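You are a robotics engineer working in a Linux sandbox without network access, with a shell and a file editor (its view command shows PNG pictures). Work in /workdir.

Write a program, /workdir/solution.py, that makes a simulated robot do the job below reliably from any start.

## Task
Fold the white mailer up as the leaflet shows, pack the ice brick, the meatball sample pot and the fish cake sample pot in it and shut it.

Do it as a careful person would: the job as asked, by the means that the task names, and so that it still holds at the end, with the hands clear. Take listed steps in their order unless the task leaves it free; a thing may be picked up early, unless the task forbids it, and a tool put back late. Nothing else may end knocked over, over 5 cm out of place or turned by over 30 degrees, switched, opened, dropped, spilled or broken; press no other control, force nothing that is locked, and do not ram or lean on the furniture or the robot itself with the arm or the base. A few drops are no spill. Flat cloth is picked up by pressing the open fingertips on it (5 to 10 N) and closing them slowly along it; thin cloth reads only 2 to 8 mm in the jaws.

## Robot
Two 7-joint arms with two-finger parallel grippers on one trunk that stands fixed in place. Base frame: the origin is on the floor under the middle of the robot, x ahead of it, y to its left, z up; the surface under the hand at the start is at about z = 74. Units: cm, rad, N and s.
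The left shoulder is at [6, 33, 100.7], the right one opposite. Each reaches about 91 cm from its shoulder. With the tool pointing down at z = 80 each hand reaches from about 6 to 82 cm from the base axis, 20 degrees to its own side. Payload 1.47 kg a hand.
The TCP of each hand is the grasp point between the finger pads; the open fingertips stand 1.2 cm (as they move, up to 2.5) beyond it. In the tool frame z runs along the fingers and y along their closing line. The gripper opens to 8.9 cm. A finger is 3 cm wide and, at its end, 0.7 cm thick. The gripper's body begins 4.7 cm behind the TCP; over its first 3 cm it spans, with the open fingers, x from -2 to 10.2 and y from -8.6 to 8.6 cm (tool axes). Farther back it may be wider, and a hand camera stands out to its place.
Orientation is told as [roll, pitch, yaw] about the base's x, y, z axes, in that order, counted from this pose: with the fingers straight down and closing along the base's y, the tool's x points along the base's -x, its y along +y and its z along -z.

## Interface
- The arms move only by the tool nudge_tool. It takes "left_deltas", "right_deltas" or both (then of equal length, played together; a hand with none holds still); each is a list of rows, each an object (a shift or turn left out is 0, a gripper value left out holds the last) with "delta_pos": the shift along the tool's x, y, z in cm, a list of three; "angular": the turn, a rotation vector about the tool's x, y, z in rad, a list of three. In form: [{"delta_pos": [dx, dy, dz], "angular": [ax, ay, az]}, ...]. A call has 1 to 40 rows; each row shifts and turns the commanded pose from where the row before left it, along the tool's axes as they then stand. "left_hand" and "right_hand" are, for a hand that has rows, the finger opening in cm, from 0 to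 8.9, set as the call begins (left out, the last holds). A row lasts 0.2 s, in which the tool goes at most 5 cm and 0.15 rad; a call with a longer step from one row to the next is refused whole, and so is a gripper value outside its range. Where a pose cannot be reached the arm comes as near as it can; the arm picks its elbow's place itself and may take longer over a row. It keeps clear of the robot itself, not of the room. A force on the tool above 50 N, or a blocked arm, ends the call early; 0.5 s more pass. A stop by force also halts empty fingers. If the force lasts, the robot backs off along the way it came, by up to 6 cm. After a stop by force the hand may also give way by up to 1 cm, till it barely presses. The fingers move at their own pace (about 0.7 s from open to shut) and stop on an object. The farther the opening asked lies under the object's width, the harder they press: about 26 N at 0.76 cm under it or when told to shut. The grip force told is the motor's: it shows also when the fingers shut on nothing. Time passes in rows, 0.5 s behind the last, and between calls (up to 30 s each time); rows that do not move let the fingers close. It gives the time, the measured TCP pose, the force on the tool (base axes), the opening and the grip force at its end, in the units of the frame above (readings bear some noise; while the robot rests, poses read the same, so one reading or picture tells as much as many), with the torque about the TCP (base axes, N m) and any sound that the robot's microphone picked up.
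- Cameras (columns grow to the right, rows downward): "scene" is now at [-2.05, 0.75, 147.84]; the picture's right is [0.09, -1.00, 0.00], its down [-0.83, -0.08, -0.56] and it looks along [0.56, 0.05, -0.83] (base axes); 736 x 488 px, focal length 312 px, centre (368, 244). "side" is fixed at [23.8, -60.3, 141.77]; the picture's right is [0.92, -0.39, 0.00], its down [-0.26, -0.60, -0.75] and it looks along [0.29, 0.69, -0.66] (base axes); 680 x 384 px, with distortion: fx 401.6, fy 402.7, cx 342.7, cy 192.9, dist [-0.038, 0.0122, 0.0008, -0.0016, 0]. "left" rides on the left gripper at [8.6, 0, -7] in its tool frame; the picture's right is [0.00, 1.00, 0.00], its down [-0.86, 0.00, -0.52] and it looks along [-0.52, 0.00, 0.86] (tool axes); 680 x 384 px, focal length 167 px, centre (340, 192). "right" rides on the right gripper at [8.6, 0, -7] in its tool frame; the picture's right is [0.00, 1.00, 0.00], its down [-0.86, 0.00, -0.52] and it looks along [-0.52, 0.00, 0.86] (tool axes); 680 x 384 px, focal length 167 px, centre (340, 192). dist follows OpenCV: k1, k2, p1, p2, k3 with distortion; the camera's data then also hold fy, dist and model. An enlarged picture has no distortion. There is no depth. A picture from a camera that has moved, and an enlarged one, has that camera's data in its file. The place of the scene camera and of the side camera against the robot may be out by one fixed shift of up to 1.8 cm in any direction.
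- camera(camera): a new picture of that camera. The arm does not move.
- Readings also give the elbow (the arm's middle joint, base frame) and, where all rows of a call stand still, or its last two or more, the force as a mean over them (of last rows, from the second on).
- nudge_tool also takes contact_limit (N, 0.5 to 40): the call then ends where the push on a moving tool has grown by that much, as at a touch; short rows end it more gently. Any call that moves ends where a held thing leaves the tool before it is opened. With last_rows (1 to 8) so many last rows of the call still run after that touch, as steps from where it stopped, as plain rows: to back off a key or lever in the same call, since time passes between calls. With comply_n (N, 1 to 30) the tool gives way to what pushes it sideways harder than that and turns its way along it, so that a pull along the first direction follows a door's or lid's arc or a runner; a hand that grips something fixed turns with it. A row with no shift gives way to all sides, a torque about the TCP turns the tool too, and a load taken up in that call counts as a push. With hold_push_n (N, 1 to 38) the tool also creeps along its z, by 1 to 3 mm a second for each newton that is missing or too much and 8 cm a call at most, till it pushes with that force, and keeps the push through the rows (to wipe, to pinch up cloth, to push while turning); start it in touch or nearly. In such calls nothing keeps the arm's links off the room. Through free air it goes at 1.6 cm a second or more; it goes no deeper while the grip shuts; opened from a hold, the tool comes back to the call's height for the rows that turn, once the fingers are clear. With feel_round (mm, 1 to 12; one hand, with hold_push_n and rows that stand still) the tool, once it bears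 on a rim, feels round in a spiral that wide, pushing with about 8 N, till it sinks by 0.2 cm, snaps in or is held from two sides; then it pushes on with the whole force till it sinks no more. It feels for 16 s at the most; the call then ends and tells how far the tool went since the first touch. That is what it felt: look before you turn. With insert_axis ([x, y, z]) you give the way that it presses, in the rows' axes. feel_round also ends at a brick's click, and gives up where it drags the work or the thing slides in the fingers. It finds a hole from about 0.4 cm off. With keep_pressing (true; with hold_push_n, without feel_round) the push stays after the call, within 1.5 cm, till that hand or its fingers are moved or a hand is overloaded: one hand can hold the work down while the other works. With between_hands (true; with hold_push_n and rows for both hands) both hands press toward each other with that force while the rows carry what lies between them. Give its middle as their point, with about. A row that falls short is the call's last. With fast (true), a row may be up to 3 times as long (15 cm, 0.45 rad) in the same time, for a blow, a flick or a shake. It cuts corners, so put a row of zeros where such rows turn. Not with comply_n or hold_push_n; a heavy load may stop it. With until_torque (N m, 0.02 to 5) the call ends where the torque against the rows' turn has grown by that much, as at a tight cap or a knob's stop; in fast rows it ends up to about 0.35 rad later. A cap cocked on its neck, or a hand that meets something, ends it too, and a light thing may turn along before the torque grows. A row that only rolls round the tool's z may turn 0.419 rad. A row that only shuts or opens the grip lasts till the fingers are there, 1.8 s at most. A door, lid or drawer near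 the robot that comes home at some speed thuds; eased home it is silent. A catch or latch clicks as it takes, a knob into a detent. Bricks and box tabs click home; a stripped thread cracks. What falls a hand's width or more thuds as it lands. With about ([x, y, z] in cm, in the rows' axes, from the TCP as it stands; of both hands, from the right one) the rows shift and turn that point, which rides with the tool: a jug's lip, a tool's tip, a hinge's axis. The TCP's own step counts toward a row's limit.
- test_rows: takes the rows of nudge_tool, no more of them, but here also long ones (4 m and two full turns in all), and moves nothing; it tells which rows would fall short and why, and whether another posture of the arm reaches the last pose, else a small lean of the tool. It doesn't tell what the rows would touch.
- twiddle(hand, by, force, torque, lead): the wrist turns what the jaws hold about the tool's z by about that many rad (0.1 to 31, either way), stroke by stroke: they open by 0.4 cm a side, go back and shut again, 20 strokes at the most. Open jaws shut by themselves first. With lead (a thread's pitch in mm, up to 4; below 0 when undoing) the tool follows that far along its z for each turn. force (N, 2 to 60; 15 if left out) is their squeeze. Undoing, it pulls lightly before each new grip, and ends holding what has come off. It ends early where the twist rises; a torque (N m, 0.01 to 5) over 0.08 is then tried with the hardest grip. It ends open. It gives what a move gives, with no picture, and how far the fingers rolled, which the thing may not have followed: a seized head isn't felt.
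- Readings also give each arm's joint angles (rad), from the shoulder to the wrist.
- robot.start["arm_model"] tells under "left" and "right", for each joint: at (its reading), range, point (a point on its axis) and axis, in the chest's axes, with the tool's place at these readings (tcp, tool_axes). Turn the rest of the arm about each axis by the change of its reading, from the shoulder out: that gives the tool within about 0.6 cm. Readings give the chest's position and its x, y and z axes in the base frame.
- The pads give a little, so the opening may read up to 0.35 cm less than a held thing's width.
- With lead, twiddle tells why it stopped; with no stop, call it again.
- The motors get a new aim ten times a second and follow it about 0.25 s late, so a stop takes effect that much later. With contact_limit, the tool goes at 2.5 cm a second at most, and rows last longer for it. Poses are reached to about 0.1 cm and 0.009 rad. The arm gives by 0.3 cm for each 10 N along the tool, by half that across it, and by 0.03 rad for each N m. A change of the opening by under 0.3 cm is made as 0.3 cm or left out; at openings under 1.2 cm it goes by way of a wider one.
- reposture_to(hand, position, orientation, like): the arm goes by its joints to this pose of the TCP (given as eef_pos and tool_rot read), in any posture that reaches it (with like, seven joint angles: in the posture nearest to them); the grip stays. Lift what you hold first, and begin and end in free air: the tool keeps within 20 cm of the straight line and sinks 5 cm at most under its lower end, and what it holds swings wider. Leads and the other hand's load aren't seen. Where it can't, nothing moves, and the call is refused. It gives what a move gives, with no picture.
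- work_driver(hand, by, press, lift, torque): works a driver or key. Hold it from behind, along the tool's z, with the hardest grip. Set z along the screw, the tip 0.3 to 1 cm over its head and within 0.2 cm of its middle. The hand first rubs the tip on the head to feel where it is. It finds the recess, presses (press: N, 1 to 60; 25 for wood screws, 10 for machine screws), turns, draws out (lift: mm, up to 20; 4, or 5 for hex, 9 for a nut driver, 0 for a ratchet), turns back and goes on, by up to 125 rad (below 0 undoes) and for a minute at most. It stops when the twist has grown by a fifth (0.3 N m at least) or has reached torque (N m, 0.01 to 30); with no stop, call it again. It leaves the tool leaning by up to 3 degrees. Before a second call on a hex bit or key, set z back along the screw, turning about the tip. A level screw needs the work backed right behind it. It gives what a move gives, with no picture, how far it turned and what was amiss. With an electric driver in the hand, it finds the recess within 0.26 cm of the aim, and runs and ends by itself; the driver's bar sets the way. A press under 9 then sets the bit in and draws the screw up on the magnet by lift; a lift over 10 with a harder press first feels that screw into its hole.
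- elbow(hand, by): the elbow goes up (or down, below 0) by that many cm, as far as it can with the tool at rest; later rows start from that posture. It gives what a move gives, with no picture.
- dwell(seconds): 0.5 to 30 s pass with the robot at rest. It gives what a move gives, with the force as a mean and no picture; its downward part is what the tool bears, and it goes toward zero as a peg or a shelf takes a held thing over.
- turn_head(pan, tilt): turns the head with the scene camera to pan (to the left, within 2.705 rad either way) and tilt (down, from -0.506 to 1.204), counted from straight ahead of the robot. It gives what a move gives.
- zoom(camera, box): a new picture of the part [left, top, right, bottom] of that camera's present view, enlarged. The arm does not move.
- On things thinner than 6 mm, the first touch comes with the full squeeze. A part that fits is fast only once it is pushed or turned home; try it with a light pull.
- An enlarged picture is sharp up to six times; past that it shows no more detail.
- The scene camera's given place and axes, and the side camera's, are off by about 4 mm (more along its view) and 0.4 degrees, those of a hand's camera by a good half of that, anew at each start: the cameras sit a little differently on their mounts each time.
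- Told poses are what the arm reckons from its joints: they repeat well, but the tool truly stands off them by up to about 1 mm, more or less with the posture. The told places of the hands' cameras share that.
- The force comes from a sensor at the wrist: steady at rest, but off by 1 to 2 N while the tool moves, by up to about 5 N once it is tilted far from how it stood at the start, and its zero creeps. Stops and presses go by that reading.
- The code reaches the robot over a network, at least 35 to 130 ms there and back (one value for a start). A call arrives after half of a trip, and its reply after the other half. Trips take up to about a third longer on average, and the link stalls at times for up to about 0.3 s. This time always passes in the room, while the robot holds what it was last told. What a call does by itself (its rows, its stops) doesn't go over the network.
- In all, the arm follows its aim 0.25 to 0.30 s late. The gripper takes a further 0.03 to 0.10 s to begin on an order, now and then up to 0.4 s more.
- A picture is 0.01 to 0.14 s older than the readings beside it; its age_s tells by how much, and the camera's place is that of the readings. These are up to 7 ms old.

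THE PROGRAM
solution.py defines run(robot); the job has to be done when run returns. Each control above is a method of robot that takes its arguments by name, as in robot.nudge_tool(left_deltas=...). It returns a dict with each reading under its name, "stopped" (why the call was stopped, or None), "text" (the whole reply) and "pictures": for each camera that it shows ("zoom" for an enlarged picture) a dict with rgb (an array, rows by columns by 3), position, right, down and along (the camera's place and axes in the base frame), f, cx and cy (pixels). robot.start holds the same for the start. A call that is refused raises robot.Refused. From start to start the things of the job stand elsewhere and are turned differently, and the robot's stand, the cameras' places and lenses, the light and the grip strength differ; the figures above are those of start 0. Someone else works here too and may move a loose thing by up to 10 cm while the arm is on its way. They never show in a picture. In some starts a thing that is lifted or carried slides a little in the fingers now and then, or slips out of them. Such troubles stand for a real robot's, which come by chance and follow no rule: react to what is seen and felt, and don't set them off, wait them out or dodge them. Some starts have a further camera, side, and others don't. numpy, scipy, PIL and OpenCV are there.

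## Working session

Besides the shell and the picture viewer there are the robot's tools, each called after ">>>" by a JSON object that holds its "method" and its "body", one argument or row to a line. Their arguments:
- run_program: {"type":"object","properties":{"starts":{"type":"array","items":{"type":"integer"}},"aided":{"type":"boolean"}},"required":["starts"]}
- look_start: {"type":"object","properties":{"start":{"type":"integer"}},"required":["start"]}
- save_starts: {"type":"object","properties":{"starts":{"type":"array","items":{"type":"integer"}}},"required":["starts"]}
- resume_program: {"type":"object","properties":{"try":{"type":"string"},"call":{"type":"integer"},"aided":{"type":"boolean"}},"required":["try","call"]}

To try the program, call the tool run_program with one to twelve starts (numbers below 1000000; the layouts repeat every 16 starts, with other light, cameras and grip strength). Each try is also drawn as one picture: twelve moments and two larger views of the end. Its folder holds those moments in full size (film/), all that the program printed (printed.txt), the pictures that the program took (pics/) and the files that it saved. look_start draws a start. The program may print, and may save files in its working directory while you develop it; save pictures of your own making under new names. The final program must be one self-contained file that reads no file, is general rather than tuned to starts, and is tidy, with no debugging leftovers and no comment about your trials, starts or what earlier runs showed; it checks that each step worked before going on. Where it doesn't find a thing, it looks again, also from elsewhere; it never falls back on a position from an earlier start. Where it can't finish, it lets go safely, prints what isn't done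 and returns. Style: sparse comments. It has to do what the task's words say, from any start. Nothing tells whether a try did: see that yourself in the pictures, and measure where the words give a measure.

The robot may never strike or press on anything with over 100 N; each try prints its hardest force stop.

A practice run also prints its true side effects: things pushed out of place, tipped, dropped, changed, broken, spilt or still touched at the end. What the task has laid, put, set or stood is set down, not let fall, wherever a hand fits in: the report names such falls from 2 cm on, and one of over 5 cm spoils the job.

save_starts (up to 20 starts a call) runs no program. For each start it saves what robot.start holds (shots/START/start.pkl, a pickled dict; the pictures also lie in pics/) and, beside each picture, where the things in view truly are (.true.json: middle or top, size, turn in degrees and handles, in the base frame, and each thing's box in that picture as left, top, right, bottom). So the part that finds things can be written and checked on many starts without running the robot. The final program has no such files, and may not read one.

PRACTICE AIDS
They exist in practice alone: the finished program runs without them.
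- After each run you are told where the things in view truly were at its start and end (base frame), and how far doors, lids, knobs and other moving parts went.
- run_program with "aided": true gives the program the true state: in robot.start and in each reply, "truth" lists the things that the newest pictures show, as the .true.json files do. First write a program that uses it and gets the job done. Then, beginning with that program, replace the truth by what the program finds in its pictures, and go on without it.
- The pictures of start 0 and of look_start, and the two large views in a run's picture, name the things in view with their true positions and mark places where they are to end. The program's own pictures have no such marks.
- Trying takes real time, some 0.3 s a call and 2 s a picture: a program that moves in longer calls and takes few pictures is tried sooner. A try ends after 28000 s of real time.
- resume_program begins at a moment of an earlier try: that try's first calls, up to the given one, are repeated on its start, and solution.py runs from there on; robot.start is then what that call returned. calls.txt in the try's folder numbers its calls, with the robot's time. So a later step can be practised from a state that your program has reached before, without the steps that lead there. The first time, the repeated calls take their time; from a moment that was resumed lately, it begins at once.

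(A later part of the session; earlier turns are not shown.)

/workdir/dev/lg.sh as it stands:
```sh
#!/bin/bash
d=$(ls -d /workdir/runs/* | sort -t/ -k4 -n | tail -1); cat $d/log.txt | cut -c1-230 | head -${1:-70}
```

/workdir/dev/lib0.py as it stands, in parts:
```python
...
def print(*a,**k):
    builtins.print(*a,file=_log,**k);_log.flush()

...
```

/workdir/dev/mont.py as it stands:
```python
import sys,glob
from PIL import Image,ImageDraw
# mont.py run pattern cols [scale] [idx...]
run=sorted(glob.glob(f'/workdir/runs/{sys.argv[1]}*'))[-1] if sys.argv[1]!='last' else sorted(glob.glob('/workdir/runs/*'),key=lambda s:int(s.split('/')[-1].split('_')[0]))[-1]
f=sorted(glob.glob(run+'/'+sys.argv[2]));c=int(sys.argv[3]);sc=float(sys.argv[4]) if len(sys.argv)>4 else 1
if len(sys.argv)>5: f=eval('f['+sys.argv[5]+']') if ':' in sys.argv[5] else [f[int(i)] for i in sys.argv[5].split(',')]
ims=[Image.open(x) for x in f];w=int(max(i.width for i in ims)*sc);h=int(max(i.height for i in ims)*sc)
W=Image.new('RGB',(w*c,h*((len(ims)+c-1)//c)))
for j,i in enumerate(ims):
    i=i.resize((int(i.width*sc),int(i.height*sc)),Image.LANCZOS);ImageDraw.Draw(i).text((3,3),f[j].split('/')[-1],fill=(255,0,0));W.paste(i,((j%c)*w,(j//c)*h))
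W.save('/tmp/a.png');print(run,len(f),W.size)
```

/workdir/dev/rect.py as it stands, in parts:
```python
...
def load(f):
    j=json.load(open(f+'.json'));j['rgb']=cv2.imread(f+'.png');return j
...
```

View /tmp/a.png

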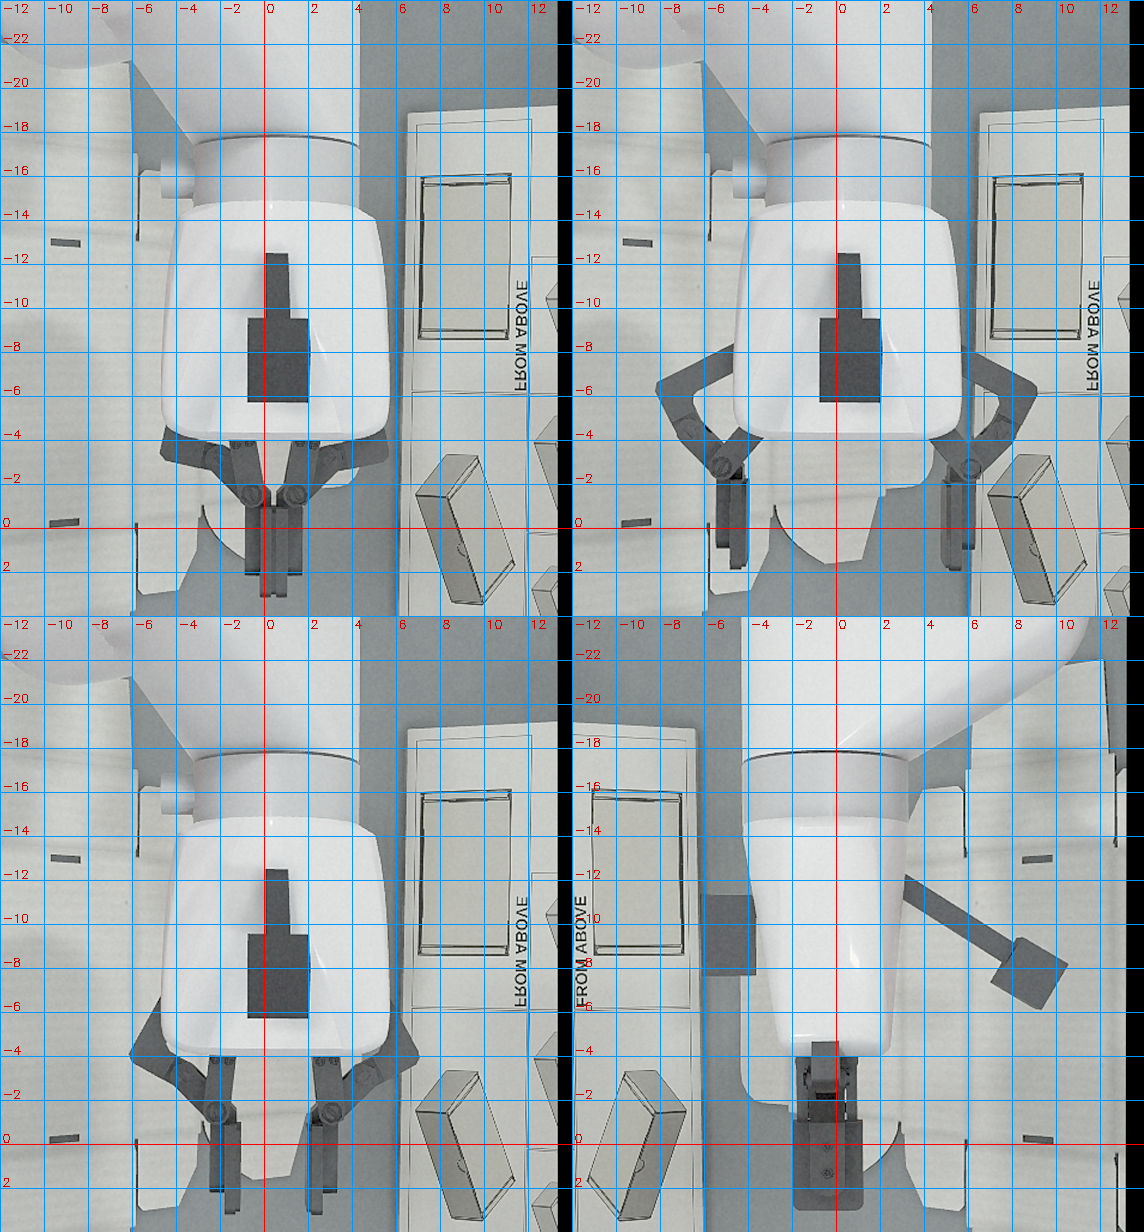

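```bash
cd /workdir; cat > dev/lay.py <<'E'
import json,glob,pickle,numpy as np
for s in range(16):
    th={}
    for f in glob.glob(f'shots/{s}/pics/*.true.json'):
        for t in json.load(open(f))['things']: th[t['name']]=t
    st=pickle.load(open(f'shots/{s}/start.pkl','rb'))
    m=th['white mailer']
    print(s,m['centre'][:2],m['yaw'],*[th[k]['centre'][:2] if k in th else None for k in('ice brick','meatball sample pot','fish cake sample pot')],'side' in st['pictures'],np.round(st['left_eef_pos']),np.round(st['right_eef_pos']),np.round(st['pictures']['scene']['f']))
print(st.keys());print(st['arm_model']['right'])
E
python3 dev/lay.py; python3 - <<'E'
from PIL import Image
W=Image.new('RGB',(4*400,4*230))
for s in range(16):
    i=Image.open(f'/workdir/shots/{s}/pics/000_scene.png').crop((110,60,630,360)).resize((400,230),Image.LANCZOS);W.paste(i,(s%4*400,s//4*230))
W.save('/tmp/a.png')
E
```

```text
0 [52.0, 7.2] 99.0 [47.2, -28.3] [39.6, 48.1] [42.9, 34.1] True [ 40.  35. 106.] [ 46.  -3. 104.] 312.0
1 [64.6, 7.7] 136.0 [64.8, -22.5] [61.4, 36.9] [57.6, 28.7] True [ 41.  22. 106.] [ 44. -14. 102.] 373.0
2 [58.2, 0.5] -33.0 [46.6, -21.0] [57.6, 32.4] [39.6, 27.7] True [ 44.  31. 100.] [ 44. -14. 104.] 380.0
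3 [38.8, -4.6] -67.0 [39.5, -27.9] [60.1, 22.6] [47.7, 18.6] True [ 42.  20. 105.] [ 44. -15. 101.] 348.0
4 [61.9, -8.2] 18.0 [64.0, -40.8] [71.8, 21.1] [54.9, 36.0] True [ 43.  17. 101.] [ 43. -16. 104.] 331.0
5 [43.1, 8.5] -108.0 [53.6, -20.0] [46.5, 38.8] [62.6, 31.2] True [ 43.  35. 106.] [ 46.  -2. 104.] 285.0
6 [51.9, 0.0] 31.0 [56.1, -29.4] [57.2, 32.9] [60.9, 25.2] True [ 50.  32. 103.] [ 44. -15. 101.] 339.0
7 [55.6, 3.2] -132.0 [56.5, -18.6] [38.1, 22.9] [46.5, 21.5] True [ 42.  20. 103.] [ 44. -16. 106.] 341.0
8 [51.5, 2.0] 57.0 [62.5, -19.9] [67.2, 25.5] [41.1, 28.1] True [ 38.  26. 107.] [ 45.  -9. 101.] 369.0
9 [45.7, -10.3] 106.0 [35.5, -33.3] [50.5, 14.8] [35.1, 17.3] True [ 44.  16. 107.] [ 46. -28. 101.] 310.0
10 [40.2, -2.8] -133.0 [35.4, -23.4] [44.2, 28.1] [36.1, 31.9] True [ 41.  21. 105.] [ 45.  -9. 104.] 346.0
11 [47.3, 11.0] 169.0 [43.9, -25.9] [41.8, 29.3] [37.8, 40.1] True [ 36.  29. 108.] [56. -2. 98.] 370.0
12 [44.2, 3.7] -1.0 [48.2, -25.8] [48.3, 36.9] [33.8, 36.5] True [ 55.  34. 103.] [ 46.  -8. 100.] 303.0
13 [57.7, -10.3] -21.0 [58.3, -39.4] [46.0, 18.8] [55.9, 20.4] True [ 44.  14. 100.] [ 41. -21. 105.] 277.0
14 [41.3, 1.4] -90.0 [39.3, -34.6] [49.0, 31.0] [29.4, 22.3] True [ 39.  25. 106.] [ 43. -17. 101.] 327.0
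15 [60.1, 4.2] 62.0 [55.9, -28.0] [60.4, 32.4] [39.5, 31.6] True [ 45.  29. 104.] [ 45. -12. 106.] 288.0
dict_keys(['stopped', 'text', 't', 'left_eef_pos', 'left_tool_rot', 'left_contact_force', 'left_wrist_torque', 'left_width', 'left_grasp_force', 'left_joint angles', 'left_elbow', 'right_eef_pos', 'right_tool_rot', 'right_contact_force', 'right_wrist_torque', 'right_width', 'right_grasp_force', 'right_joint angles', 'right_elbow', 'chest position', 'chest axes', 'head pan, tilt', 'pictures', 'arm_model'])
{'at': [0.75049, -0.14416, -0.23841, 1.94081, -0.03491, 1.34111, -2.61939], 'range': [[-3.05433, 3.05433], [-2.02458, 2.05949], [-3.05433, 3.05433], [-0.05236, 3.15905], [-3.05433, 3.05433], [-1.65806, 3.10669], [-3.05433, 3.05433]], 'point': [[6.0, -33.0, 0.0], [6.0, -33.0, 0.0], [2.92, -35.87, 29.0], [7.46, -33.33, 29.73], [38.03, -16.05, 29.47], [38.03, -16.05, 29.47], [44.61, -12.26, 19.77]], 'axis': [[0.0, 0.0, 1.0], [-0.682, 0.7314, 0.0], [-0.105, -0.0979, 0.9896], [-0.4918, 0.8701, 0.0339], [0.8439, 0.4858, -0.2278], [-0.499, 0.8666, -0.0001], [-0.0001, -0.0002, -1.0]], 'slides': [False, False, False, False, False, False, False], 'tcp': [44.61, -12.26, 4.79], 'tool_axes': [[-1.0, -0.0002, 0.0001], [-0.0002, 1.0, -0.0002], [-0.0001, -0.0002, -1.0]]}
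```

View /tmp/a.png

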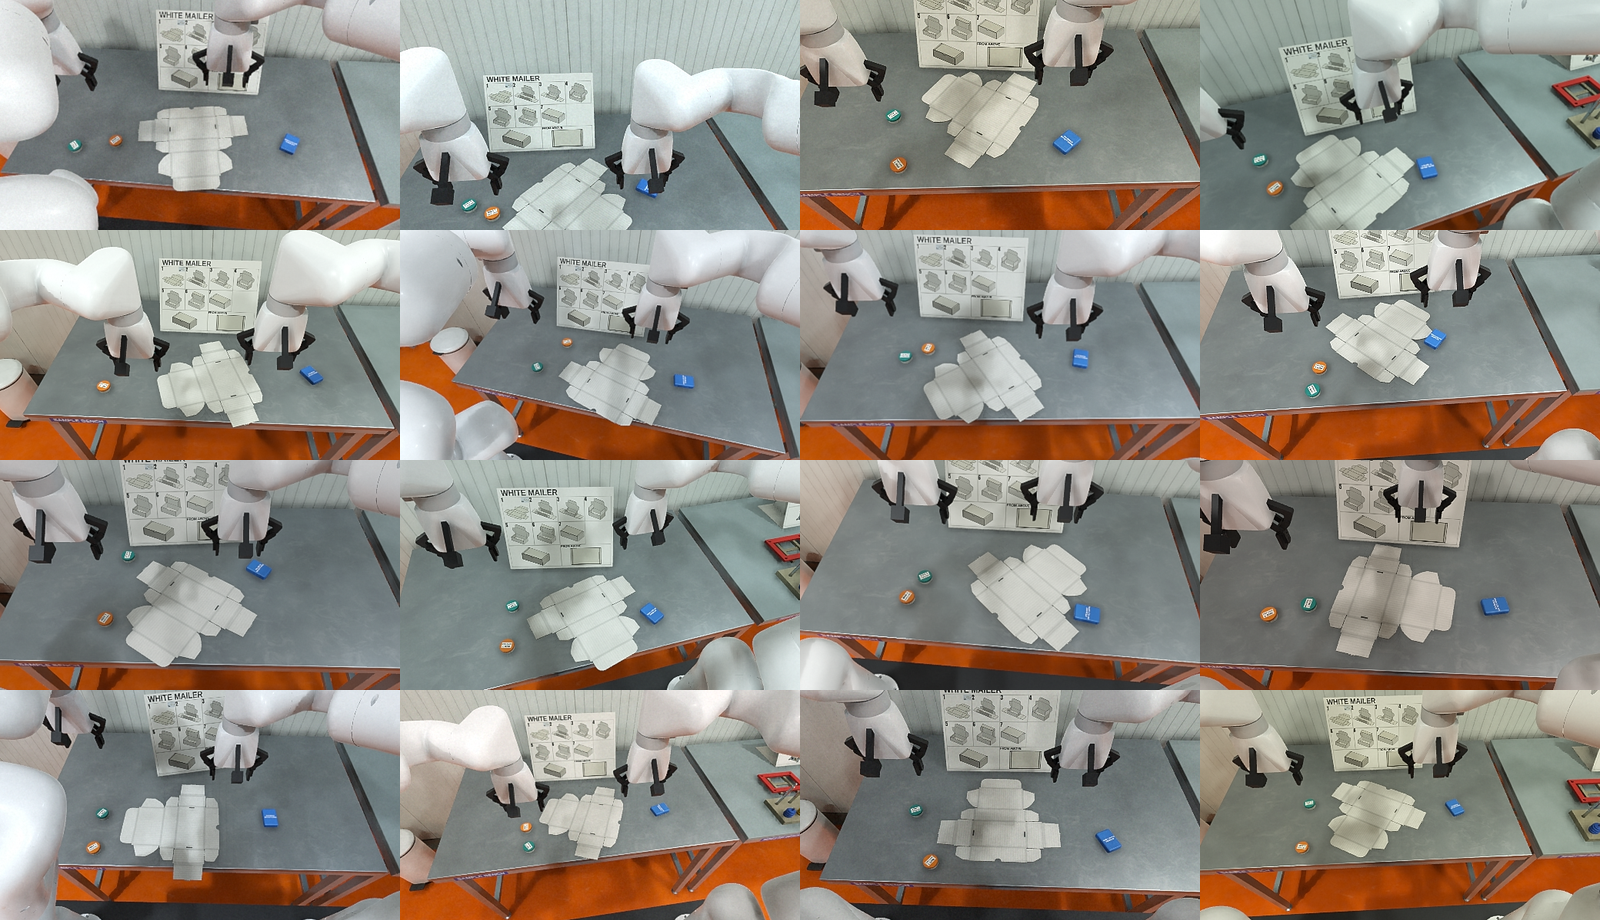

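```bash
cd /workdir; mkdir -p src; cat > src/a_motion.py <<'E'
"""Folds a roll-end mailer, packs it and shuts it. Units: cm, N, degrees unless named otherwise."""
import numpy as np
import cv2
from scipy import ndimage, optimize
from scipy.spatial.transform import Rotation

UP = np.array([0., 0., 1.])
TIP = 2.43      # shut fingertips beyond the TCP
CARD = 0.28


class Trouble(Exception):
    pass


def sin(a):
    return np.sin(np.radians(a))


def cos(a):
    return np.cos(np.radians(a))


def wrap(a, low=-180):
    return (a - low) % 360 + low


def heading(d):
    return np.degrees(np.arctan2(d[1], d[0]))


def unit(v):
    return np.asarray(v, float) / np.linalg.norm(v)


def turn(vector):
    return Rotation.from_rotvec(vector, degrees=True).as_matrix()


def reach(width):
    """How far the fingertips stand beyond the TCP at this opening."""
    return np.sqrt(5.5 ** 2 - (width / 2 - 0.9) ** 2) - 2.99


# A pose is [x, y, z of the shut fingertips, yaw, lean about x, lean about y].
def axes(pose):
    return turn([pose[4], pose[5], 0]) @ turn([0, 0, pose[3]]) @ np.diag([-1., 1., -1.])


def tcp(pose):
    return pose[:3] - TIP * axes(pose)[:, 2]


def shifted(pose, by):
    return pose + np.r_[by, 0, 0, 0]


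class Frame:
    """Mailer axes: u along the long walls, v toward the lid, w up from the table."""

    def __init__(self, x, y, z, yaw):
        self.origin = np.array([x, y, z], float)
        self.yaw = yaw
        self.axes = turn([0, 0, yaw])
        self.u, self.v = self.axes[:, 0], self.axes[:, 1]

    def __call__(self, u, v, w=0.):
        return self.origin + self.axes @ [u, v, w]

    def local(self, point):
        return (np.asarray(point) - self.origin) @ self.axes


class Hand:
    def __init__(self, arms, name, side):
        self.arms, self.name, self.side = arms, name, side
        self.goal = np.zeros(6)

    def read(self, what):
        return np.array(self.arms.last[f'{self.name}_{what}'])

    @property
    def force(self):
        return self.read('contact_force')

    @property
    def width(self):
        return float(self.read('width'))

    def measured(self):
        rot = Rotation.from_euler('xyz', self.read('tool_rot')).as_matrix()
        axis = np.cross(UP, rot[:, 2])
        lean = axis / max(np.linalg.norm(axis), 1e-9) * np.degrees(np.arccos(np.clip(rot[2, 2], -1, 1)))
        yaw = wrap(heading((turn(-lean) @ rot)[:, 0]), self.goal[3] - 180)
        return np.r_[self.read('eef_pos') - TIP * rot[:, 2], yaw, lean[:2]]

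    def pose(self, point, camera, lean=(0, 0, 0), at=(0, 0, TIP)):
        """The pose that puts the tool's point `at` on `point`, with the hand camera on the side
        `camera` and the wrist leaning toward `lean` by that vector's length."""
        yaw = self.side * wrap(self.side * (heading(camera) - 180), -40)
        pose = np.r_[0, 0, 0, yaw, np.cross(UP, lean)[:2]]
        pose[:3] = point - axes(pose) @ np.subtract(at, (0, 0, TIP))
        return pose

    def go(self, *poses, **options):
        return self.arms.move({self: poses}, **options)

    def by(self, *shifts, **options):
        return self.go(*[shifted(self.goal, s) for s in np.cumsum(shifts, axis=0)], **options)

    def grip(self, width, rows=4):
        return self.go(self.goal, width=width, settle=rows - 1)


class Arms:
    def __init__(self, robot):
        self.robot = robot
        self.last = dict(robot.start)
        self.left, self.right = Hand(self, 'left', 1), Hand(self, 'right', -1)
        self.hands = (self.left, self.right)
        for hand in self.hands:
            hand.goal = hand.measured()

    def other(self, hand):
        return self.right if hand is self.left else self.left

    def note(self, reply):
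        self.last.update(reply)
        return reply

    def rows(self, paths, step, settle):
        poses = {hand: [hand.goal] for hand in paths}
        for i in range(max(map(len, paths.values()))):
            legs = {hand: (poses[hand][-1], path[min(i, len(path) - 1)]) for hand, path in paths.items()}
            count = 1
            for a, b in legs.values():
                swing = np.linalg.norm(b[4:] - a[4:])
                count = max(count, (np.linalg.norm(b[:3] - a[:3]) + 0.043 * swing) / step,
                            (abs(b[3] - a[3]) + swing) / min(8.3, 2 + 4 * step))
            count = int(np.ceil(count - 1e-6))
            for hand, (a, b) in legs.items():
                poses[hand] += [a + (b - a) * k / count for k in range(1, count + 1)]
        rows = {}
        for hand, path in poses.items():
            path += [path[-1]] * settle
            rows[hand] = [{'delta_pos': ((tcp(b) - tcp(a)) @ axes(a)).tolist(),
                           'angular': Rotation.from_matrix(axes(a).T @ axes(b)).as_rotvec().tolist()}
                          for a, b in zip(path, path[1:])]
        return rows

    def move(self, paths, step=4.5, width=None, settle=0, **options):
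        """Plays the hands' paths together. Returns whether a contact limit ended the move."""
        rows = self.rows(paths, step, settle)
        for i in range(0, len(next(iter(rows.values()))), 40):
            call = {f'{hand.name}_deltas': rows[hand][i:i + 40] for hand in rows}
            if width is not None and i == 0:
                call.update({f'{hand.name}_hand': float(width) for hand in rows})
            reply = self.note(self.robot.nudge_tool(**call, **options))
            short = [line for line in reply['text'].split('\n') if 'out of reach' in line or 'as far as' in line]
            if reply['stopped'] or short:
                for hand in paths:
                    hand.goal = hand.measured()
                if reply['stopped'] and 'contact_limit' in options:
                    return True
                raise Trouble(f"a move ended early: {reply['stopped'] or short[0]}")
        for hand, path in paths.items():
            hand.goal = hand.measured() if 'hold_push_n' in options else np.array(path[-1], float)
        return False
E
cat > src/z_dev.py <<'E'


import builtins,pickle,traceback
np.set_printoptions(precision=2,suppress=True,linewidth=200)
_log=open('log.txt','w')
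def print(*a,**k):
    builtins.print(*a,file=_log,**k);_log.flush()
T={}
_note=Arms.note
CALLS=[0]
def _n(self,r):
    CALLS[0]+=1
    for t in r.get('truth',None) or []:
        if isinstance(t,dict): T[t['name'].replace('white mailer ','')]=dict(t,call=CALLS[0])
    tx=r.get('text','')
    ex=[l for l in tx.split('\n') if 'sound' in l or 'heard' in l or 'click' in l]
    if ex: print('NOTE',ex)
    return _note(self,r)
Arms.note=_n
def true_frame():
    m=T['white mailer'];return Frame(m['centre'][0],m['centre'][1],74.,m['yaw'])
def short(k): return ''.join(w[0] for w in k.split()).upper() if k!='lid' else 'lid'
def sh(A,tag='',only=None):
    m=T['white mailer']
    print(tag,'L',A.left.force.round(1),'R',A.right.force.round(1),m['centre'],m['yaw'],m.get('tilt'),' '.join('%s=%.0f'%(short(k),v['now']) for k,v in sorted(T.items()) if 'now' in v and abs(v['now'])>.6 and v['call']==CALLS[0] and (only is None or short(k) in only)))
_pics={}
def snap(A,P,c='side',w=90):
    if c not in _pics or c!='side': _pics[c]=A.note(A.robot.camera(camera=c))['pictures'][c]
    p=_pics[c]
    d=np.array(P)-p['position'];x=p['cx']+p['f']*(d@p['right'])/(d@p['along']);y=p['cy']+p['f']*(d@p['down'])/(d@p['along'])
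    H,W=p['rgb'].shape[:2];h=w*H/W
    x=np.clip(x,w,W-w);y=np.clip(y,h,H-h)
    return A.note(A.robot.zoom(camera=c,box=[int(x-w),int(y-h),int(x+w),int(y+h)]))
def run(robot):
    A=Arms(robot);A.note(robot.start)
    try: main(A)
    except Trouble as e: print('TROUBLE',e);sh(A)
    except Exception: print(traceback.format_exc())

E
cat > dev/mk.sh <<'E'
#!/bin/bash
cd /workdir; cat src/[a-y]_*.py src/z_dev.py dev/$1.py > solution.py; python3 -m py_compile solution.py; rm -f /tmp/a.png
E
chmod +x dev/mk.sh
cat > dev/f1.py <<'E'
def probe(A,tag,pl,pr,d):
    A.move({A.left:[pl],A.right:[pr]},width=0)
    rows=A.rows({A.right:[shifted(pr,d)]},.5,0)
    print(tag,A.robot.test_rows(right_deltas=rows[A.right])['text'][:330].replace('\n',' / '))
def main(A):
    L,R=A.left,A.right;X=np.array([1.,0,0]);Y=np.array([0,1.,0])
    probe(A,'y-y',L.pose([45,13,90],-X),R.pose([45,-13,90],-X),Y*19.5)
    probe(A,'x-x',L.pose([45,11,90],Y),R.pose([45,-11,90],-Y),Y*19.5)
    probe(A,'V',L.pose([45,9,90],Y,Y*35),R.pose([45,-9,90],-Y,-Y*35),Y*19.5)
    B=true_frame();u,v=B.u,B.v
    P,H=L,R
    A.move({P:[P.pose(B(0,27,12),v)],H:[H.pose(B(0,-6,12),-X,-v*50)]})
    e=(-1.5,0,TIP);lo=(0,-.7,2.25)
    A.move({P:[P.pose(B(0,26,1),v,at=e)],H:[H.pose(B(0,-3,2),-X,-v*50)]})
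    H.go(H.pose(B(0,-3,-.2),-X,-v*50),step=.5,settle=2);sh(A,'hold')
    B=true_frame()
    def arc(a,r,lean): return P.pose(B(0,5.15+r*cos(a),.04+r*sin(a)),v,v*lean,e)
    P.go(arc(0,20.3,0),step=.5,settle=1);P.go(arc(0,19.6,0),step=.3,settle=2);sh(A,'pre')
    P.go(arc(2,19.6,0),arc(5,19.55,0),arc(8,19.5,10),step=.5);sh(A,'8')
    P.go(arc(15,19.1,35),step=.7);sh(A,'15')
    P.go(arc(30,18.7,35),arc(45,18.5,35),step=1);sh(A,'45')
    P.go(arc(62,18,35),step=1);sh(A,'62');snap(A,B(0,5,8),'scene',110)
    for a,r in((75,12),(82,7),(88,4.6),(100,4.6),(112,4.6),(124,4.6),(134,4.6)):
        P.go(arc(a,r,35),step=.7,settle=2);sh(A,f'{a}')
    snap(A,B(0,5,8),'scene',110)
    P.go(arc(110,4.6,35),arc(85,4.6,35),arc(50,7,35),step=.7);sh(A,'rel')
    A.move({P:[shifted(P.goal,v*8+UP*15)],H:[shifted(H.goal,UP*10-v*6)]});sh(A,'free')
E
dev/mk.sh f1
```

```text
(no output)
```

>>> {"method": "run_program", "body": {
  "starts": [12],
  "aided": true
}}

```text
start 12: the program ran to its end; ended at 3 s after 3 calls; force stops 0; side effects: none; picture: runs/017_start12/film.png
truly, at the start (base frame, cm): white mailer middle [44.2, 3.7, 74.1], turned -1.0 degrees; ice brick middle [48.2, -25.8, 75.0], turned -89.0 degrees; white mailer inside top [44.2, 4.1, 74.3], turned -1.0 degrees; meatball sample pot middle [48.3, 36.9, 75.1], turned -32.0 degrees; fish cake sample pot middle [33.8, 36.5, 75.1], turned 129.0 degrees; white mailer front wall middle [44.1, -4.1, 74.1], turned to 0.0 degrees (shut 90.0, open 0.0); white mailer right front ear middle [55.3, -4.1, 74.1], turned to -0.0 degrees (shut 90.0, open 0.0); white mailer left front ear middle [32.8, -3.8, 74.1], turned to -0.0 degrees (shut 90.0, open 0.0); white mailer right outer wall middle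 [56.2, 3.5, 74.1], turned to -0.0 degrees (shut 90.0, open 0.0); white mailer tuck flap middle [44.4, 26.4, 74.1], turned to -0.0 degrees (shut 90.0, open 0.0); white mailer right wall top middle [59.1, 3.5, 74.1], turned to -0.0 degrees (shut 90.0, open 0.0); white mailer left outer wall middle [32.2, 3.8, 74.1], turned to -0.0 degrees (shut 90.0, open 0.0); white mailer right lid wing middle [54.5, 19.1, 74.1], turned to 0.0 degrees (shut 90.0, open 0.0); white mailer back wall middle [44.2, 11.5, 74.1], turned to -0.0 degrees (shut 90.0, open 0.0); white mailer right inner wall middle [62.0, 3.5, 74.1], turned to -0.0 degrees (shut 90.0, open 0.0); white mailer left wall top middle [29.2, 3.9, 74.1], turned to -0.0 degrees (shut 90.0, open 0.0)
truly, at the end (base frame, cm): white mailer middle [44.2, 3.7, 74.1], turned -1.0 degrees; ice brick middle [48.2, -25.8, 75.0], turned -89.0 degrees; white mailer inside top [44.2, 4.1, 74.3], turned -1.0 degrees; meatball sample pot middle [48.3, 36.9, 75.1], turned -32.0 degrees; fish cake sample pot middle [33.8, 36.5, 75.1], turned 129.0 degrees; white mailer back wall middle [44.2, 11.5, 74.1], turned to -0.0 degrees (shut 90.0, open 0.0); white mailer lid middle [44.3, 19.1, 74.1], turned to -0.0 degrees (shut 90.0, open 0.0); white mailer front wall middle [44.1, -4.1, 74.1], turned to 0.0 degrees (shut 90.0, open 0.0); white mailer right back ear middle [55.5, 11.2, 74.1], turned to 0.0 degrees (shut 90.0, open 0.0); white mailer right lid wing middle [54.5, 19.1, 74.1], turned to 0.0 degrees (shut 90.0, open 0.0); white mailer left back ear middle [33.0, 11.5, 74.1], turned to 0.0 degrees (shut 90.0, open 0.0); white mailer left lid wing middle [34.2, 19.3, 74.1], turned to 0.0 degrees (shut 90.0, open 0.0); white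 mailer right front ear middle [55.3, -4.1, 74.1], turned to -0.0 degrees (shut 90.0, open 0.0); white mailer tuck flap middle [44.4, 26.4, 74.1], turned to -0.0 degrees (shut 90.0, open 0.0); white mailer right outer wall middle [56.2, 3.5, 74.1], turned to -0.0 degrees (shut 90.0, open 0.0); white mailer left front ear middle [32.8, -3.8, 74.1], turned to -0.0 degrees (shut 90.0, open 0.0)
truly, parts that move: white mailer front wall turns from 90 (shut) to 0 (open) degrees: 0 at the start, 0 to 0 on the way, 0 at the end; white mailer right front ear turns from 90 (shut) to 0 (open) degrees: -0 at the start, -0 to -0 on the way, -0 at the end; white mailer left front ear turns from 90 (shut) to 0 (open) degrees: -0 at the start, -0 to -0 on the way, -0 at the end; white mailer right outer wall turns from 90 (shut) to 0 (open) degrees: -0 at the start, -0 to -0 on the way, -0 at the end; white mailer tuck flap turns from 90 (shut) to 0 (open) degrees: -0 at the start, -0 to -0 on the way, -0 at the end; white mailer right wall top turns from 90 (shut) to 0 (open) degrees: -0 at the start, -0 to -0 on the way, -0 at the end; white mailer left outer wall turns from 90 (shut) to 0 (open) degrees: -0 at the start, -0 to -0 on the way, -0 at the end; white mailer right lid wing turns from 90 (shut) to 0 (open) degrees: 0 at the start, 0 to 0 on the way, 0 at the end
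```

```bash
cd /workdir; sed -i 's/cut -c1-230/cut -c1-360/' dev/lg.sh; dev/lg.sh; python3 dev/mont.py last 'pics/*zoom.png' 2
```

```text
y-y right hand would fall short: row 36, 37, 38, 39 (row 36: the arm would meet the other arm; short by 0.4 cm and 0.0 rad; no clear posture reaches the last pose from here; it does with the tool turned by [0.0, 0.262, 0.0] rad about the base axes)
TROUBLE a move ended early: left hand out of reach, approached as far as the arm can: row 4 (row 4: joint 7 at its end (1 is at the shoulder); short by 0.1 cm and 0.14 rad)
 L [-0.1  0.  -0.1] R [-0.2  0.   0. ] [44.2, 3.7, 74.1] -1.0 0 Traceback (most recent call last):
  File "/workdir/dev/mont.py", line 7, in <module>
    ims=[Image.open(x) for x in f];w=int(max(i.width for i in ims)*sc);h=int(max(i.height for i in ims)*sc)
                                         ~~~^^^^^^^^^^^^^^^^^^^^^^
ValueError: max() iterable argument is empty
```

```bash
cd /workdir; python3 - <<'E'
import pickle,numpy as np
np.set_printoptions(precision=2,suppress=True,linewidth=200)
for s in range(16):
    st=pickle.load(open(f'shots/{s}/start.pkl','rb'))
    print(s,np.array(st['left_joint angles']),np.array(st['right_joint angles']),np.array(st['left_elbow']).round(),np.array(st['right_elbow']).round())
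print(st['arm_model']['left'])
E
cat runs/017_start12/calls.txt | cut -c1-200
```

```text
0 [-1.1  -0.7   0.73  2.2   0.45  1.51  2.62] [ 0.48  0.08  0.17  1.73 -0.01  1.33 -2.49] [  2.  17. 126.] [ 12. -29. 130.]
1 [ 0.64 -0.41 -0.28  2.15 -0.11  1.39 -2.73] [ 1.   -0.19 -0.49  2.08 -0.09  1.24 -2.59] [  1.  38. 130.] [  8. -35. 130.]
2 [ 1.26 -0.67 -0.96  2.24 -0.55  1.36 -2.59] [ 1.46 -0.3  -0.87  2.02 -0.24  1.32 -2.48] [  5.  49. 126.] [  9. -39. 130.]
3 [ 0.67 -0.36 -0.27  2.14 -0.1   1.35 -2.71] [ 1.46 -0.32 -0.9   2.11 -0.26  1.24 -2.47] [  2.  38. 130.] [  9. -39. 130.]
4 [ 0.68 -0.24 -0.25  2.16 -0.06  1.22 -2.67] [ 1.45 -0.38 -0.87  2.06 -0.3   1.35 -2.46] [  5.  35. 130.] [  9. -41. 129.]
5 [-0.88 -0.47  0.65  2.12  0.28  1.41  2.81] [ 0.47  0.09  0.19  1.73 -0.02  1.32 -2.48] [  2.  23. 129.] [ 13. -29. 129.]
6 [ 1.3  -0.36 -1.11  1.99 -0.33  1.32 -2.84] [ 1.46 -0.35 -0.9   2.13 -0.29  1.25 -2.46] [  8.  42. 129.] [  9. -41. 129.]
7 [ 0.67 -0.34 -0.28  2.19 -0.1   1.28 -2.7 ] [ 1.5  -0.39 -0.89  2.01 -0.3   1.39 -2.44] [  3.  37. 130.] [ 10. -41. 129.]
8 [ 1.42 -0.84 -0.78  2.19 -0.55  1.62 -2.33] [ 0.45 -0.05  0.1   1.97  0.01  1.22 -2.6 ] [  7.  53. 123.] [  9. -31. 130.]
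9 [ 0.69 -0.23 -0.23  1.98 -0.05  1.38 -2.66] [ 1.23 -0.47 -0.95  2.16 -0.39  1.29 -2.69] [  6.  35. 130.] [  7. -44. 128.]
10 [ 1.46 -0.63 -0.85  2.14 -0.47  1.46 -2.37] [ 0.46 -0.06  0.09  1.91  0.01  1.29 -2.6 ] [  8.  48. 126.] [  9. -31. 130.]
11 [ 0.79 -0.68 -0.45  2.23 -0.27  1.54 -2.7 ] [ 0.17  0.45  0.51  1.47 -0.22  1.28 -2.44] [ -3.  45. 127.] [ 22. -28. 125.]
12 [-1.79 -0.43  1.52  1.82  0.44  1.36  2.78] [ 0.47 -0.03  0.1   1.98  0.    1.19 -2.58] [ 14.  22. 127.] [ 10. -30. 130.]
13 [ 0.7  -0.16 -0.22  2.12 -0.04  1.18 -2.64] [ 1.39 -0.59 -0.81  2.13 -0.41  1.45 -2.42] [  7.  34. 130.] [  7. -47. 127.]
14 [ 0.62 -0.49 -0.29  2.23 -0.14  1.39 -2.76] [ 1.44 -0.44 -0.89  2.18 -0.35  1.26 -2.44] [ -1.  40. 129.] [  9. -43. 129.]
15 [ 1.25 -0.53 -0.91  2.11 -0.42  1.39 -2.65] [ 0.75 -0.14 -0.24  1.94 -0.04  1.34 -2.62] [  6.  46. 128.] [  8. -33. 130.]
{'at': [1.24669, -0.52831, -0.91106, 2.11063, -0.41678, 1.38963, -2.65412], 'range': [[-3.05433, 3.05433], [-2.02458, 2.05949], [-3.05433, 3.05433], [-0.05236, 3.15905], [-3.05433, 3.05433], [-1.65806, 3.10669], [-3.05433, 3.05433]], 'point': [[6.0, 33.0, 0.0], [6.0, 33.0, 0.0], [1.3, 47.0, 25.31], [6.11, 45.69, 26.93], [38.49, 32.11, 27.77], [38.49, 32.11, 27.77], [45.22, 28.55, 18.08]], 'axis': [[0.0, 0.0, -1.0], [0.9479, 0.3185, 0.0], [0.1605, -0.4778, -0.8637], [0.3636, 0.8421, -0.3983], [-0.8697, 0.4601, 0.179], [0.4676, 0.8839, 0.0], [-0.001, 0.0005, 1.0]], 'slides': [False, False, False, False, False, False, False], 'tcp': [45.23, 28.54, 3.1], 'tool_axes': [[-1.0, -0.0008, -0.001], [-0.0008, 1.0, -0.0005], [0.001, -0.0005, -1.0]]}
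1 1.8 s nudge_tool
2 1.9 s test_rows
3 3.4 s nudge_tool
```

```bash
cd /workdir; python3 - <<'E'
s=open('src/a_motion.py').read()
s=s.replace('''    def grip(self, width, rows=4):''','''    def home(self):
        """Goes by the joints to an upright posture beside the work, with the wrist in mid range."""
        self.goal = np.array([38, 38 * self.side, self.arms.table + 28, 150 * self.side, 0, 0], float)
        self.arms.note(self.arms.robot.reposture_to(
            hand=self.name, position=tcp(self.goal).tolist(), orientation=[0, 0, float(np.radians(self.goal[3]))],
            like=[-0.15, -0.35, 0, 2.1, 0, 1.4, -0.6]))
        self.goal = self.measured()

    def grip(self, width, rows=4):''')
s=s.replace('''        self.last = dict(robot.start)
''','''        self.last = dict(robot.start)
        self.table = 74.
''')
open('src/a_motion.py','w').write(s)
s=open('dev/f1.py').read()
s=s.replace("""    probe(A,'y-y',L.pose([45,13,90],-X),R.pose([45,-13,90],-X),Y*19.5)
    probe(A,'x-x',L.pose([45,11,90],Y),R.pose([45,-11,90],-Y),Y*19.5)
    probe(A,'V',L.pose([45,9,90],Y,Y*35),R.pose([45,-9,90],-Y,-Y*35),Y*19.5)
""","""    L.home();R.home();print(L.goal,L.read('joint angles'),R.goal,R.read('joint angles'))
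""").replace("H.pose(B(0,-6,12),-X,-v*50)]})","H.pose(B(0,-6,12),-X,-v*50)]},width=0)").replace("-X,-v*50","X,-v*50")
open('dev/f1.py','w').write(s)
E
dev/mk.sh f1
```

```text
(no output)
```

>>> {"method": "run_program", "body": {
  "starts": [12],
  "aided": true
}}

```text
start 12: the program ran to its end; ended at 44 s after 24 calls; force stops 0; side effects: none; picture: runs/018_start12/film.png
truly, at the start (base frame, cm): white mailer middle [44.2, 3.7, 74.1], turned -1.0 degrees; ice brick middle [48.2, -25.8, 75.0], turned -89.0 degrees; white mailer inside top [44.2, 4.1, 74.3], turned -1.0 degrees; meatball sample pot middle [48.3, 36.9, 75.1], turned -32.0 degrees; fish cake sample pot middle [33.8, 36.5, 75.1], turned 129.0 degrees; white mailer front wall middle [44.1, -4.1, 74.1], turned to 0.0 degrees (shut 90.0, open 0.0); white mailer right front ear middle [55.3, -4.1, 74.1], turned to -0.0 degrees (shut 90.0, open 0.0); white mailer left front ear middle [32.8, -3.8, 74.1], turned to -0.0 degrees (shut 90.0, open 0.0); white mailer right outer wall middle [56.2, 3.5, 74.1], turned to -0.0 degrees (shut 90.0, open 0.0); white mailer tuck flap middle [44.4, 26.4, 74.1], turned to -0.0 degrees (shut 90.0, open 0.0); white mailer right wall top middle [59.1, 3.5, 74.1], turned to -0.0 degrees (shut 90.0, open 0.0); white mailer left outer wall middle [32.2, 3.8, 74.1], turned to -0.0 degrees (shut 90.0, open 0.0); white mailer right lid wing middle [54.5, 19.1, 74.1], turned to 0.0 degrees (shut 90.0, open 0.0); white mailer back wall middle [44.2, 11.5, 74.1], turned to -0.0 degrees (shut 90.0, open 0.0); white mailer right inner wall middle [62.0, 3.5, 74.1], turned to -0.0 degrees (shut 90.0, open 0.0); white mailer left wall top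 middle [29.2, 3.9, 74.1], turned to -0.0 degrees (shut 90.0, open 0.0)
truly, at the end (base frame, cm): white mailer middle [44.3, 3.5, 74.2], turned -1.0 degrees; ice brick middle [48.2, -25.8, 75.0], turned -89.0 degrees; white mailer inside top [44.3, 3.9, 74.3], turned -1.0 degrees; meatball sample pot middle [48.3, 36.9, 75.1], turned -32.0 degrees; fish cake sample pot middle [33.8, 36.5, 75.1], turned 129.0 degrees; white mailer front wall middle [44.2, -4.3, 74.2], turned to 0.2 degrees (shut 90.0, open 0.0); white mailer left front ear middle [32.9, -4.0, 74.2], turned to 0.0 degrees (shut 90.0, open 0.0); white mailer right front ear middle [55.4, -4.3, 74.2], turned to 0.0 degrees (shut 90.0, open 0.0); white mailer tuck flap middle [44.6, 25.9, 77.0], turned to 0.3 degrees (shut 90.0, open 0.0); white mailer left outer wall middle [32.3, 3.7, 74.2], turned to 0.0 degrees (shut 90.0, open 0.0); white mailer right outer wall middle [56.3, 3.3, 74.2], turned to 0.0 degrees (shut 90.0, open 0.0); white mailer lid middle [44.5, 18.8, 75.3], turned to 13.2 degrees (shut 90.0, open 0.0); white mailer left wall top middle [29.3, 3.7, 74.2], turned to -0.0 degrees (shut 90.0, open 0.0); white mailer right wall top middle [59.3, 3.3, 74.2], turned to -0.0 degrees (shut 90.0, open 0.0); white mailer back wall middle [44.4, 11.3, 74.2], turned to -0.1 degrees (shut 90.0, open 0.0); white mailer left lid wing middle [34.4, 19.0, 75.3], turned to -0.0 degrees (shut 90.0, open 0.0)
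truly, parts that move: white mailer front wall turns from 90 (shut) to 0 (open) degrees: 0 at the start, 0 to 0.2 on the way, 0.2 at the end; white mailer right front ear turns from 90 (shut) to 0 (open) degrees: -0 at the start, -0 to -0 on the way, 0 at the end; white mailer left front ear turns from 90 (shut) to 0 (open) degrees: -0 at the start, -0 to -0 on the way, 0 at the end; white mailer right outer wall turns from 90 (shut) to 0 (open) degrees: -0 at the start, -0 to -0 on the way, 0 at the end; white mailer tuck flap turns from 90 (shut) to 0 (open) degrees: -0 at the start, -0 to 4.7 on the way, 0.3 at the end; white mailer right wall top turns from 90 (shut) to 0 (open) degrees: -0 at the start, -0 to -0 on the way, -0 at the end; white mailer left outer wall turns from 90 (shut) to 0 (open) degrees: -0 at the start, -0 to -0 on the way, 0 at the end; white mailer right lid wing turns from 90 (shut) to 0 (open) degrees: 0 at the start, 0 to 0 on the way, -0 at the end
```

```bash
cd /workdir; dev/lg.sh; python3 dev/mont.py last 'pics/*zoom.png' 2
```

```text
[ 37.95  38.01 102.03 150.06   0.15  -0.09] [ 0.   -0.54 -0.12  2.31 -0.07  1.36 -0.61] [  37.98  -37.97  101.96 -150.17    0.13    0.01] [-0.01 -0.54 -0.12  2.31 -0.06  1.36 -0.62]
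hold L [-0.1  0.6 -0.1] R [-5.9 -4.2 19.6] [44.2, 3.7, 74.1] -1.0 0 
pre L [-0.4  9.8  2.8] R [-5.4 -4.1 19.2] [44.2, 3.8, 74.1] -1.0 0 
8 L [-1.1 10.2  0.6] R [-5.4 -6.  20.6] [44.3, 3.6, 74.1] -1.0 0 BW=4 lid=6
15 L [-1.5 11.5  2.6] R [-4.9 -6.5 19.6] [44.4, 3.5, 74.1] -1.0 0 BW=5 lid=11 TF=5
45 L [-0.3  0.5  0.4] R [-4.1 -6.3 19.1] [44.4, 3.5, 74.1] -1.0 0 lid=13
62 L [-0.1  0.5 -0.1] R [-3.9 -5.9 19. ] [44.4, 3.5, 74.1] -1.0 0 lid=13
75 L [-0.2  0.3  0.2] R [-3.6 -5.7 19.2] [44.4, 3.5, 74.1] -1.0 0 lid=13
82 L [0.  0.5 0.2] R [-3.4 -5.5 19. ] [44.4, 3.6, 74.1] -1.0 0 lid=13
88 L [0.1 0.5 0.2] R [-2.9 -5.1 18.4] [44.4, 3.6, 74.1] -1.0 0 lid=13
100 L [0.1 0.2 0.4] R [-3.  -4.8 18.7] [44.4, 3.6, 74.1] -1.0 0 lid=13
112 L [-0.1  0.2  0.3] R [-3.  -5.  18.5] [44.4, 3.6, 74.1] -1.0 0 lid=13
124 L [0.2 0.8 0.3] R [-3.  -4.9 18.5] [44.4, 3.6, 74.1] -1.0 0 lid=13
134 L [0.  0.7 0.2] R [-2.8 -4.8 18.5] [44.4, 3.6, 74.1] -1.0 0 lid=13
rel L [-0.3  0.6  0.5] R [-2.8 -4.6 18.7] [44.4, 3.6, 74.1] -1.0 0 lid=13
free L [-0.3  0.   0.4] R [-0.2 -0.6  0.1] [44.3, 3.5, 74.2] -1.0 0 lid=13
/workdir/runs/018_start12 2 (1472, 488)
```

```bash
cd /workdir; python3 - <<'E'
s=open('src/a_motion.py').read()
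a=s.index('    def measured(self):');b=s.index('    def go(self, *poses')
s=s[:a]+'''    def measured(self):
        rot = Rotation.from_euler('xyz', self.read('tool_rot')).as_matrix() @ DOWN
        return as_pose(self.read('eef_pos'), rot, (0, 0, 0), self.goal[3])

    def pose(self, point, camera, lean=(0, 0, 0), at=(0, 0, TIP), roll=0):
        """The pose that puts the tool's point `at` on `point`, with the hand camera on the side
        `camera`, the wrist leaning toward `lean` by that vector's length, and a roll about the tool's x."""
        yaw = self.side * wrap(self.side * (heading(camera) - 180), -30)
        rot = axes(np.r_[0, 0, 0, yaw, np.cross(UP, lean)[:2]]) @ turn([roll, 0, 0])
        return as_pose(point, rot, at, yaw)

    def press(self, way, newtons, travel, zero):
        """Creeps along `way` till it pushes with that force. Returns False if nothing is met."""
        gone = 0.
        while gone < travel:
            missing = newtons + (self.force - zero) @ way
            if abs(missing) < 0.6 + 0.08 * newtons:
                return True
            step = np.clip(missing / STIFFNESS, -0.5, 0.6) + 0.1 * (missing > newtons - 0.6)
            self.by(way * step, step=0.3, settle=2)
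            gone += max(step, 0.05)
        return False

'''+s[b:]
s=s.replace('''@ np.diag([-1., 1., -1.])


''','''@ DOWN


def as_pose(point, rot, at, near_yaw):
    axis = np.cross(rot[:, 2], UP)
    lean = axis / max(np.linalg.norm(axis), 1e-9) * np.degrees(np.arccos(np.clip(-rot[2, 2], -1, 1)))
    yaw = wrap(heading(-(turn(-lean) @ rot)[:, 0]), near_yaw - 180)
    return np.r_[point - rot @ np.subtract(at, (0, 0, TIP)), yaw, lean[:2]]


''')
s=s.replace("TIP = 2.43 ","DOWN = np.diag([-1., 1., -1.])\nSTIFFNESS = 22.  # of the arm, N/cm\nTIP = 2.43 ")
open('src/a_motion.py','w').write(s)
E
cat > src/c_fold.py <<'E'


def hold_down(hand, point, camera, lean, newtons=24):
    """Presses the shut fingertips on the card at `point`."""
    hand.go(hand.pose(point + UP * 1.3, camera, lean), settle=2)
    zero = hand.force
    hand.by(UP * -0.7, step=0.5, settle=2)
    if not hand.press(-UP, newtons, 2.5, zero):
        raise Trouble('the mailer was not felt under the fingers')
    hand.by((hand.force - zero) * [1, 1, 0] / 40, settle=2)


def get_under(hand, hinge, out, length, top=4.0, opening=5.0):
    """Gets the fingertips under a flat flap whose free edge lies `length` from `hinge` along `out`.
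    One finger lifts the edge by friction, the other slides in below it.
    Returns a function that gives poses on arcs about the hinge."""
    z = reach(opening)
    lifter = (-1.5, opening / 2 + 0.4, z)
    lower = (-1.5, -opening / 2 - 0.4, z)
    along = np.cross(out, UP)

    def pose(radius, height, skew, lean, roll, at, side=1):
        face = turn([0, 0, skew]) @ out
        point = hinge + out * np.sqrt(radius ** 2 - height ** 2) + UP * height + along * side * lifter[1]
        return hand.pose(point, face, face * lean, at, roll)

    hand.go(pose(length + 1.5, 4, SKEW, 0, 0, lifter), width=opening)
    hand.go(pose(length + 0.7, 0.5, SKEW, 0, 0, lifter), settle=2)
    zero = hand.force
    hand.press(-UP, 1.5, 1.2, zero)
    sh(hand.arms, 'table %.2f' % (hand.goal[2] - hinge[2] + TIP - z))
    hand.by(UP * 0.1, -out * 0.45, step=0.3, settle=2)
    if not hand.press(-out, 4.5, 1.5, zero):
        raise Trouble('the edge of a flap was not felt')
    offset = hand.goal - pose(length, 0, SKEW, 0, 0, lifter)
    sh(hand.arms, 'edge %s' % offset[:3])
    for q in ([pose(length, 0.5, SKEW, 0, 0, lifter), pose(length - 0.02, 1.5, SKEW, 0, ROLL / 2, lifter)],
              [pose(length - 0.06, top, SKEW, 0, ROLL, lifter)],
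              [pose(length - 0.06, top, SKEW, 30, ROLL, lifter)],
              [pose(length - 0.06, top, -SKEW, 30, ROLL, lifter)]):
        hand.go(*[p + offset for p in q], step=0.5)
        sh(hand.arms, 'walk')
    return pose, offset, lower
SKEW = 10
ROLL = -20
E
python3 - <<'E'
import sys;sys.path.insert(0,'/workdir')
exec(open('/workdir/src/a_motion.py').read())
class A: table=74
h=Hand(A,'left',1);out=np.array([0,1.,0]);along=np.cross(out,UP)
for skew,lean,roll in((10,0,0),(10,0,20),(10,0,-20)):
    face=turn([0,0,skew])@out
    q=h.pose(np.zeros(3),face,face*lean,(-1.5,2.9,2.27),roll);R=axes(q);print(q.round(1),along,R[:,1].round(2),(tcp(q)+R@[-1.5,-2.9,2.27]).round(2))
E
```

```text
[-3.1e+00  1.0e+00 -2.0e-01  2.8e+02  0.0e+00 -0.0e+00] [1. 0. 0.] [0.98 0.17 0.  ] [-5.71 -1.01  0.  ]
[ -3.    1.    0.8 280.   -3.5  19.7] [1. 0. 0.] [ 0.93  0.16 -0.34] [-5.37 -0.95  1.98]
[ -2.9   1.   -1.1 280.    3.5 -19.7] [1. 0. 0.] [0.93 0.16 0.34] [-5.37 -0.95 -1.98]
```

```bash
cd /workdir; sed -i 's/^SKEW = 10/SKEW = -10/' src/c_fold.py
python3 - <<'E'
s=open('/workdir/src/c_fold.py').read()
s=s.replace("    return pose, offset, lower\n","""    face = turn([0, 0, -SKEW]) @ out
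    point = tcp(hand.goal) + axes(hand.goal) @ lower
    hand.go(hand.pose(point, face, face * 30, lower), hand.pose(point, out, out * 30, lower), step=0.7)
    sh(hand.arms, 'level')
    hand.grip(0)
    sh(hand.arms, 'shut %s' % (point - hinge))
""")
open('/workdir/src/c_fold.py','w').write(s)
E
cat > dev/f1.py <<'E'
def main(A):
    L,R=A.left,A.right;X=np.array([1.,0,0]);Y=np.array([0,1.,0])
    L.home();R.home()
    B=true_frame();u,v=B.u,B.v
    P,H=L,R
    A.move({P:[P.pose(B(0,27,12),v)],H:[H.pose(B(0,-6,12),X,-v*50)]},width=0)
    e=(-1.5,0,TIP)
    hold_down(H,B(0,-3,CARD),X,-v*50);sh(A,'hold')
    B=true_frame()
    get_under(P,B(0,5.15,0),v,19.85)
    def arc(a,r,lean=35): return P.pose(B(0,5.15+r*cos(a),.04+r*sin(a)),v,v*lean,e)
    P.go(arc(15,18.6),step=.7);sh(A,'15')
    P.go(arc(30,18.5),arc(45,18.3),step=1);sh(A,'45')
    P.go(arc(60,17.5),step=1);sh(A,'60');snap(A,B(0,5,8),'scene',110)
    for a,r in((75,12),(82,7),(88,4.6),(100,4.6),(112,4.6),(124,4.6),(134,4.6)):
        P.go(arc(a,r),step=.7,settle=2);sh(A,f'{a}')
    snap(A,B(0,5,8),'scene',110)
    P.go(arc(110,4.6),arc(85,4.6),arc(50,7),step=.7);sh(A,'rel')
    A.move({P:[shifted(P.goal,v*8+UP*15)],H:[shifted(H.goal,UP*10-v*6)]});sh(A,'free')
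E
dev/mk.sh f1
```

```text
(no output)
```

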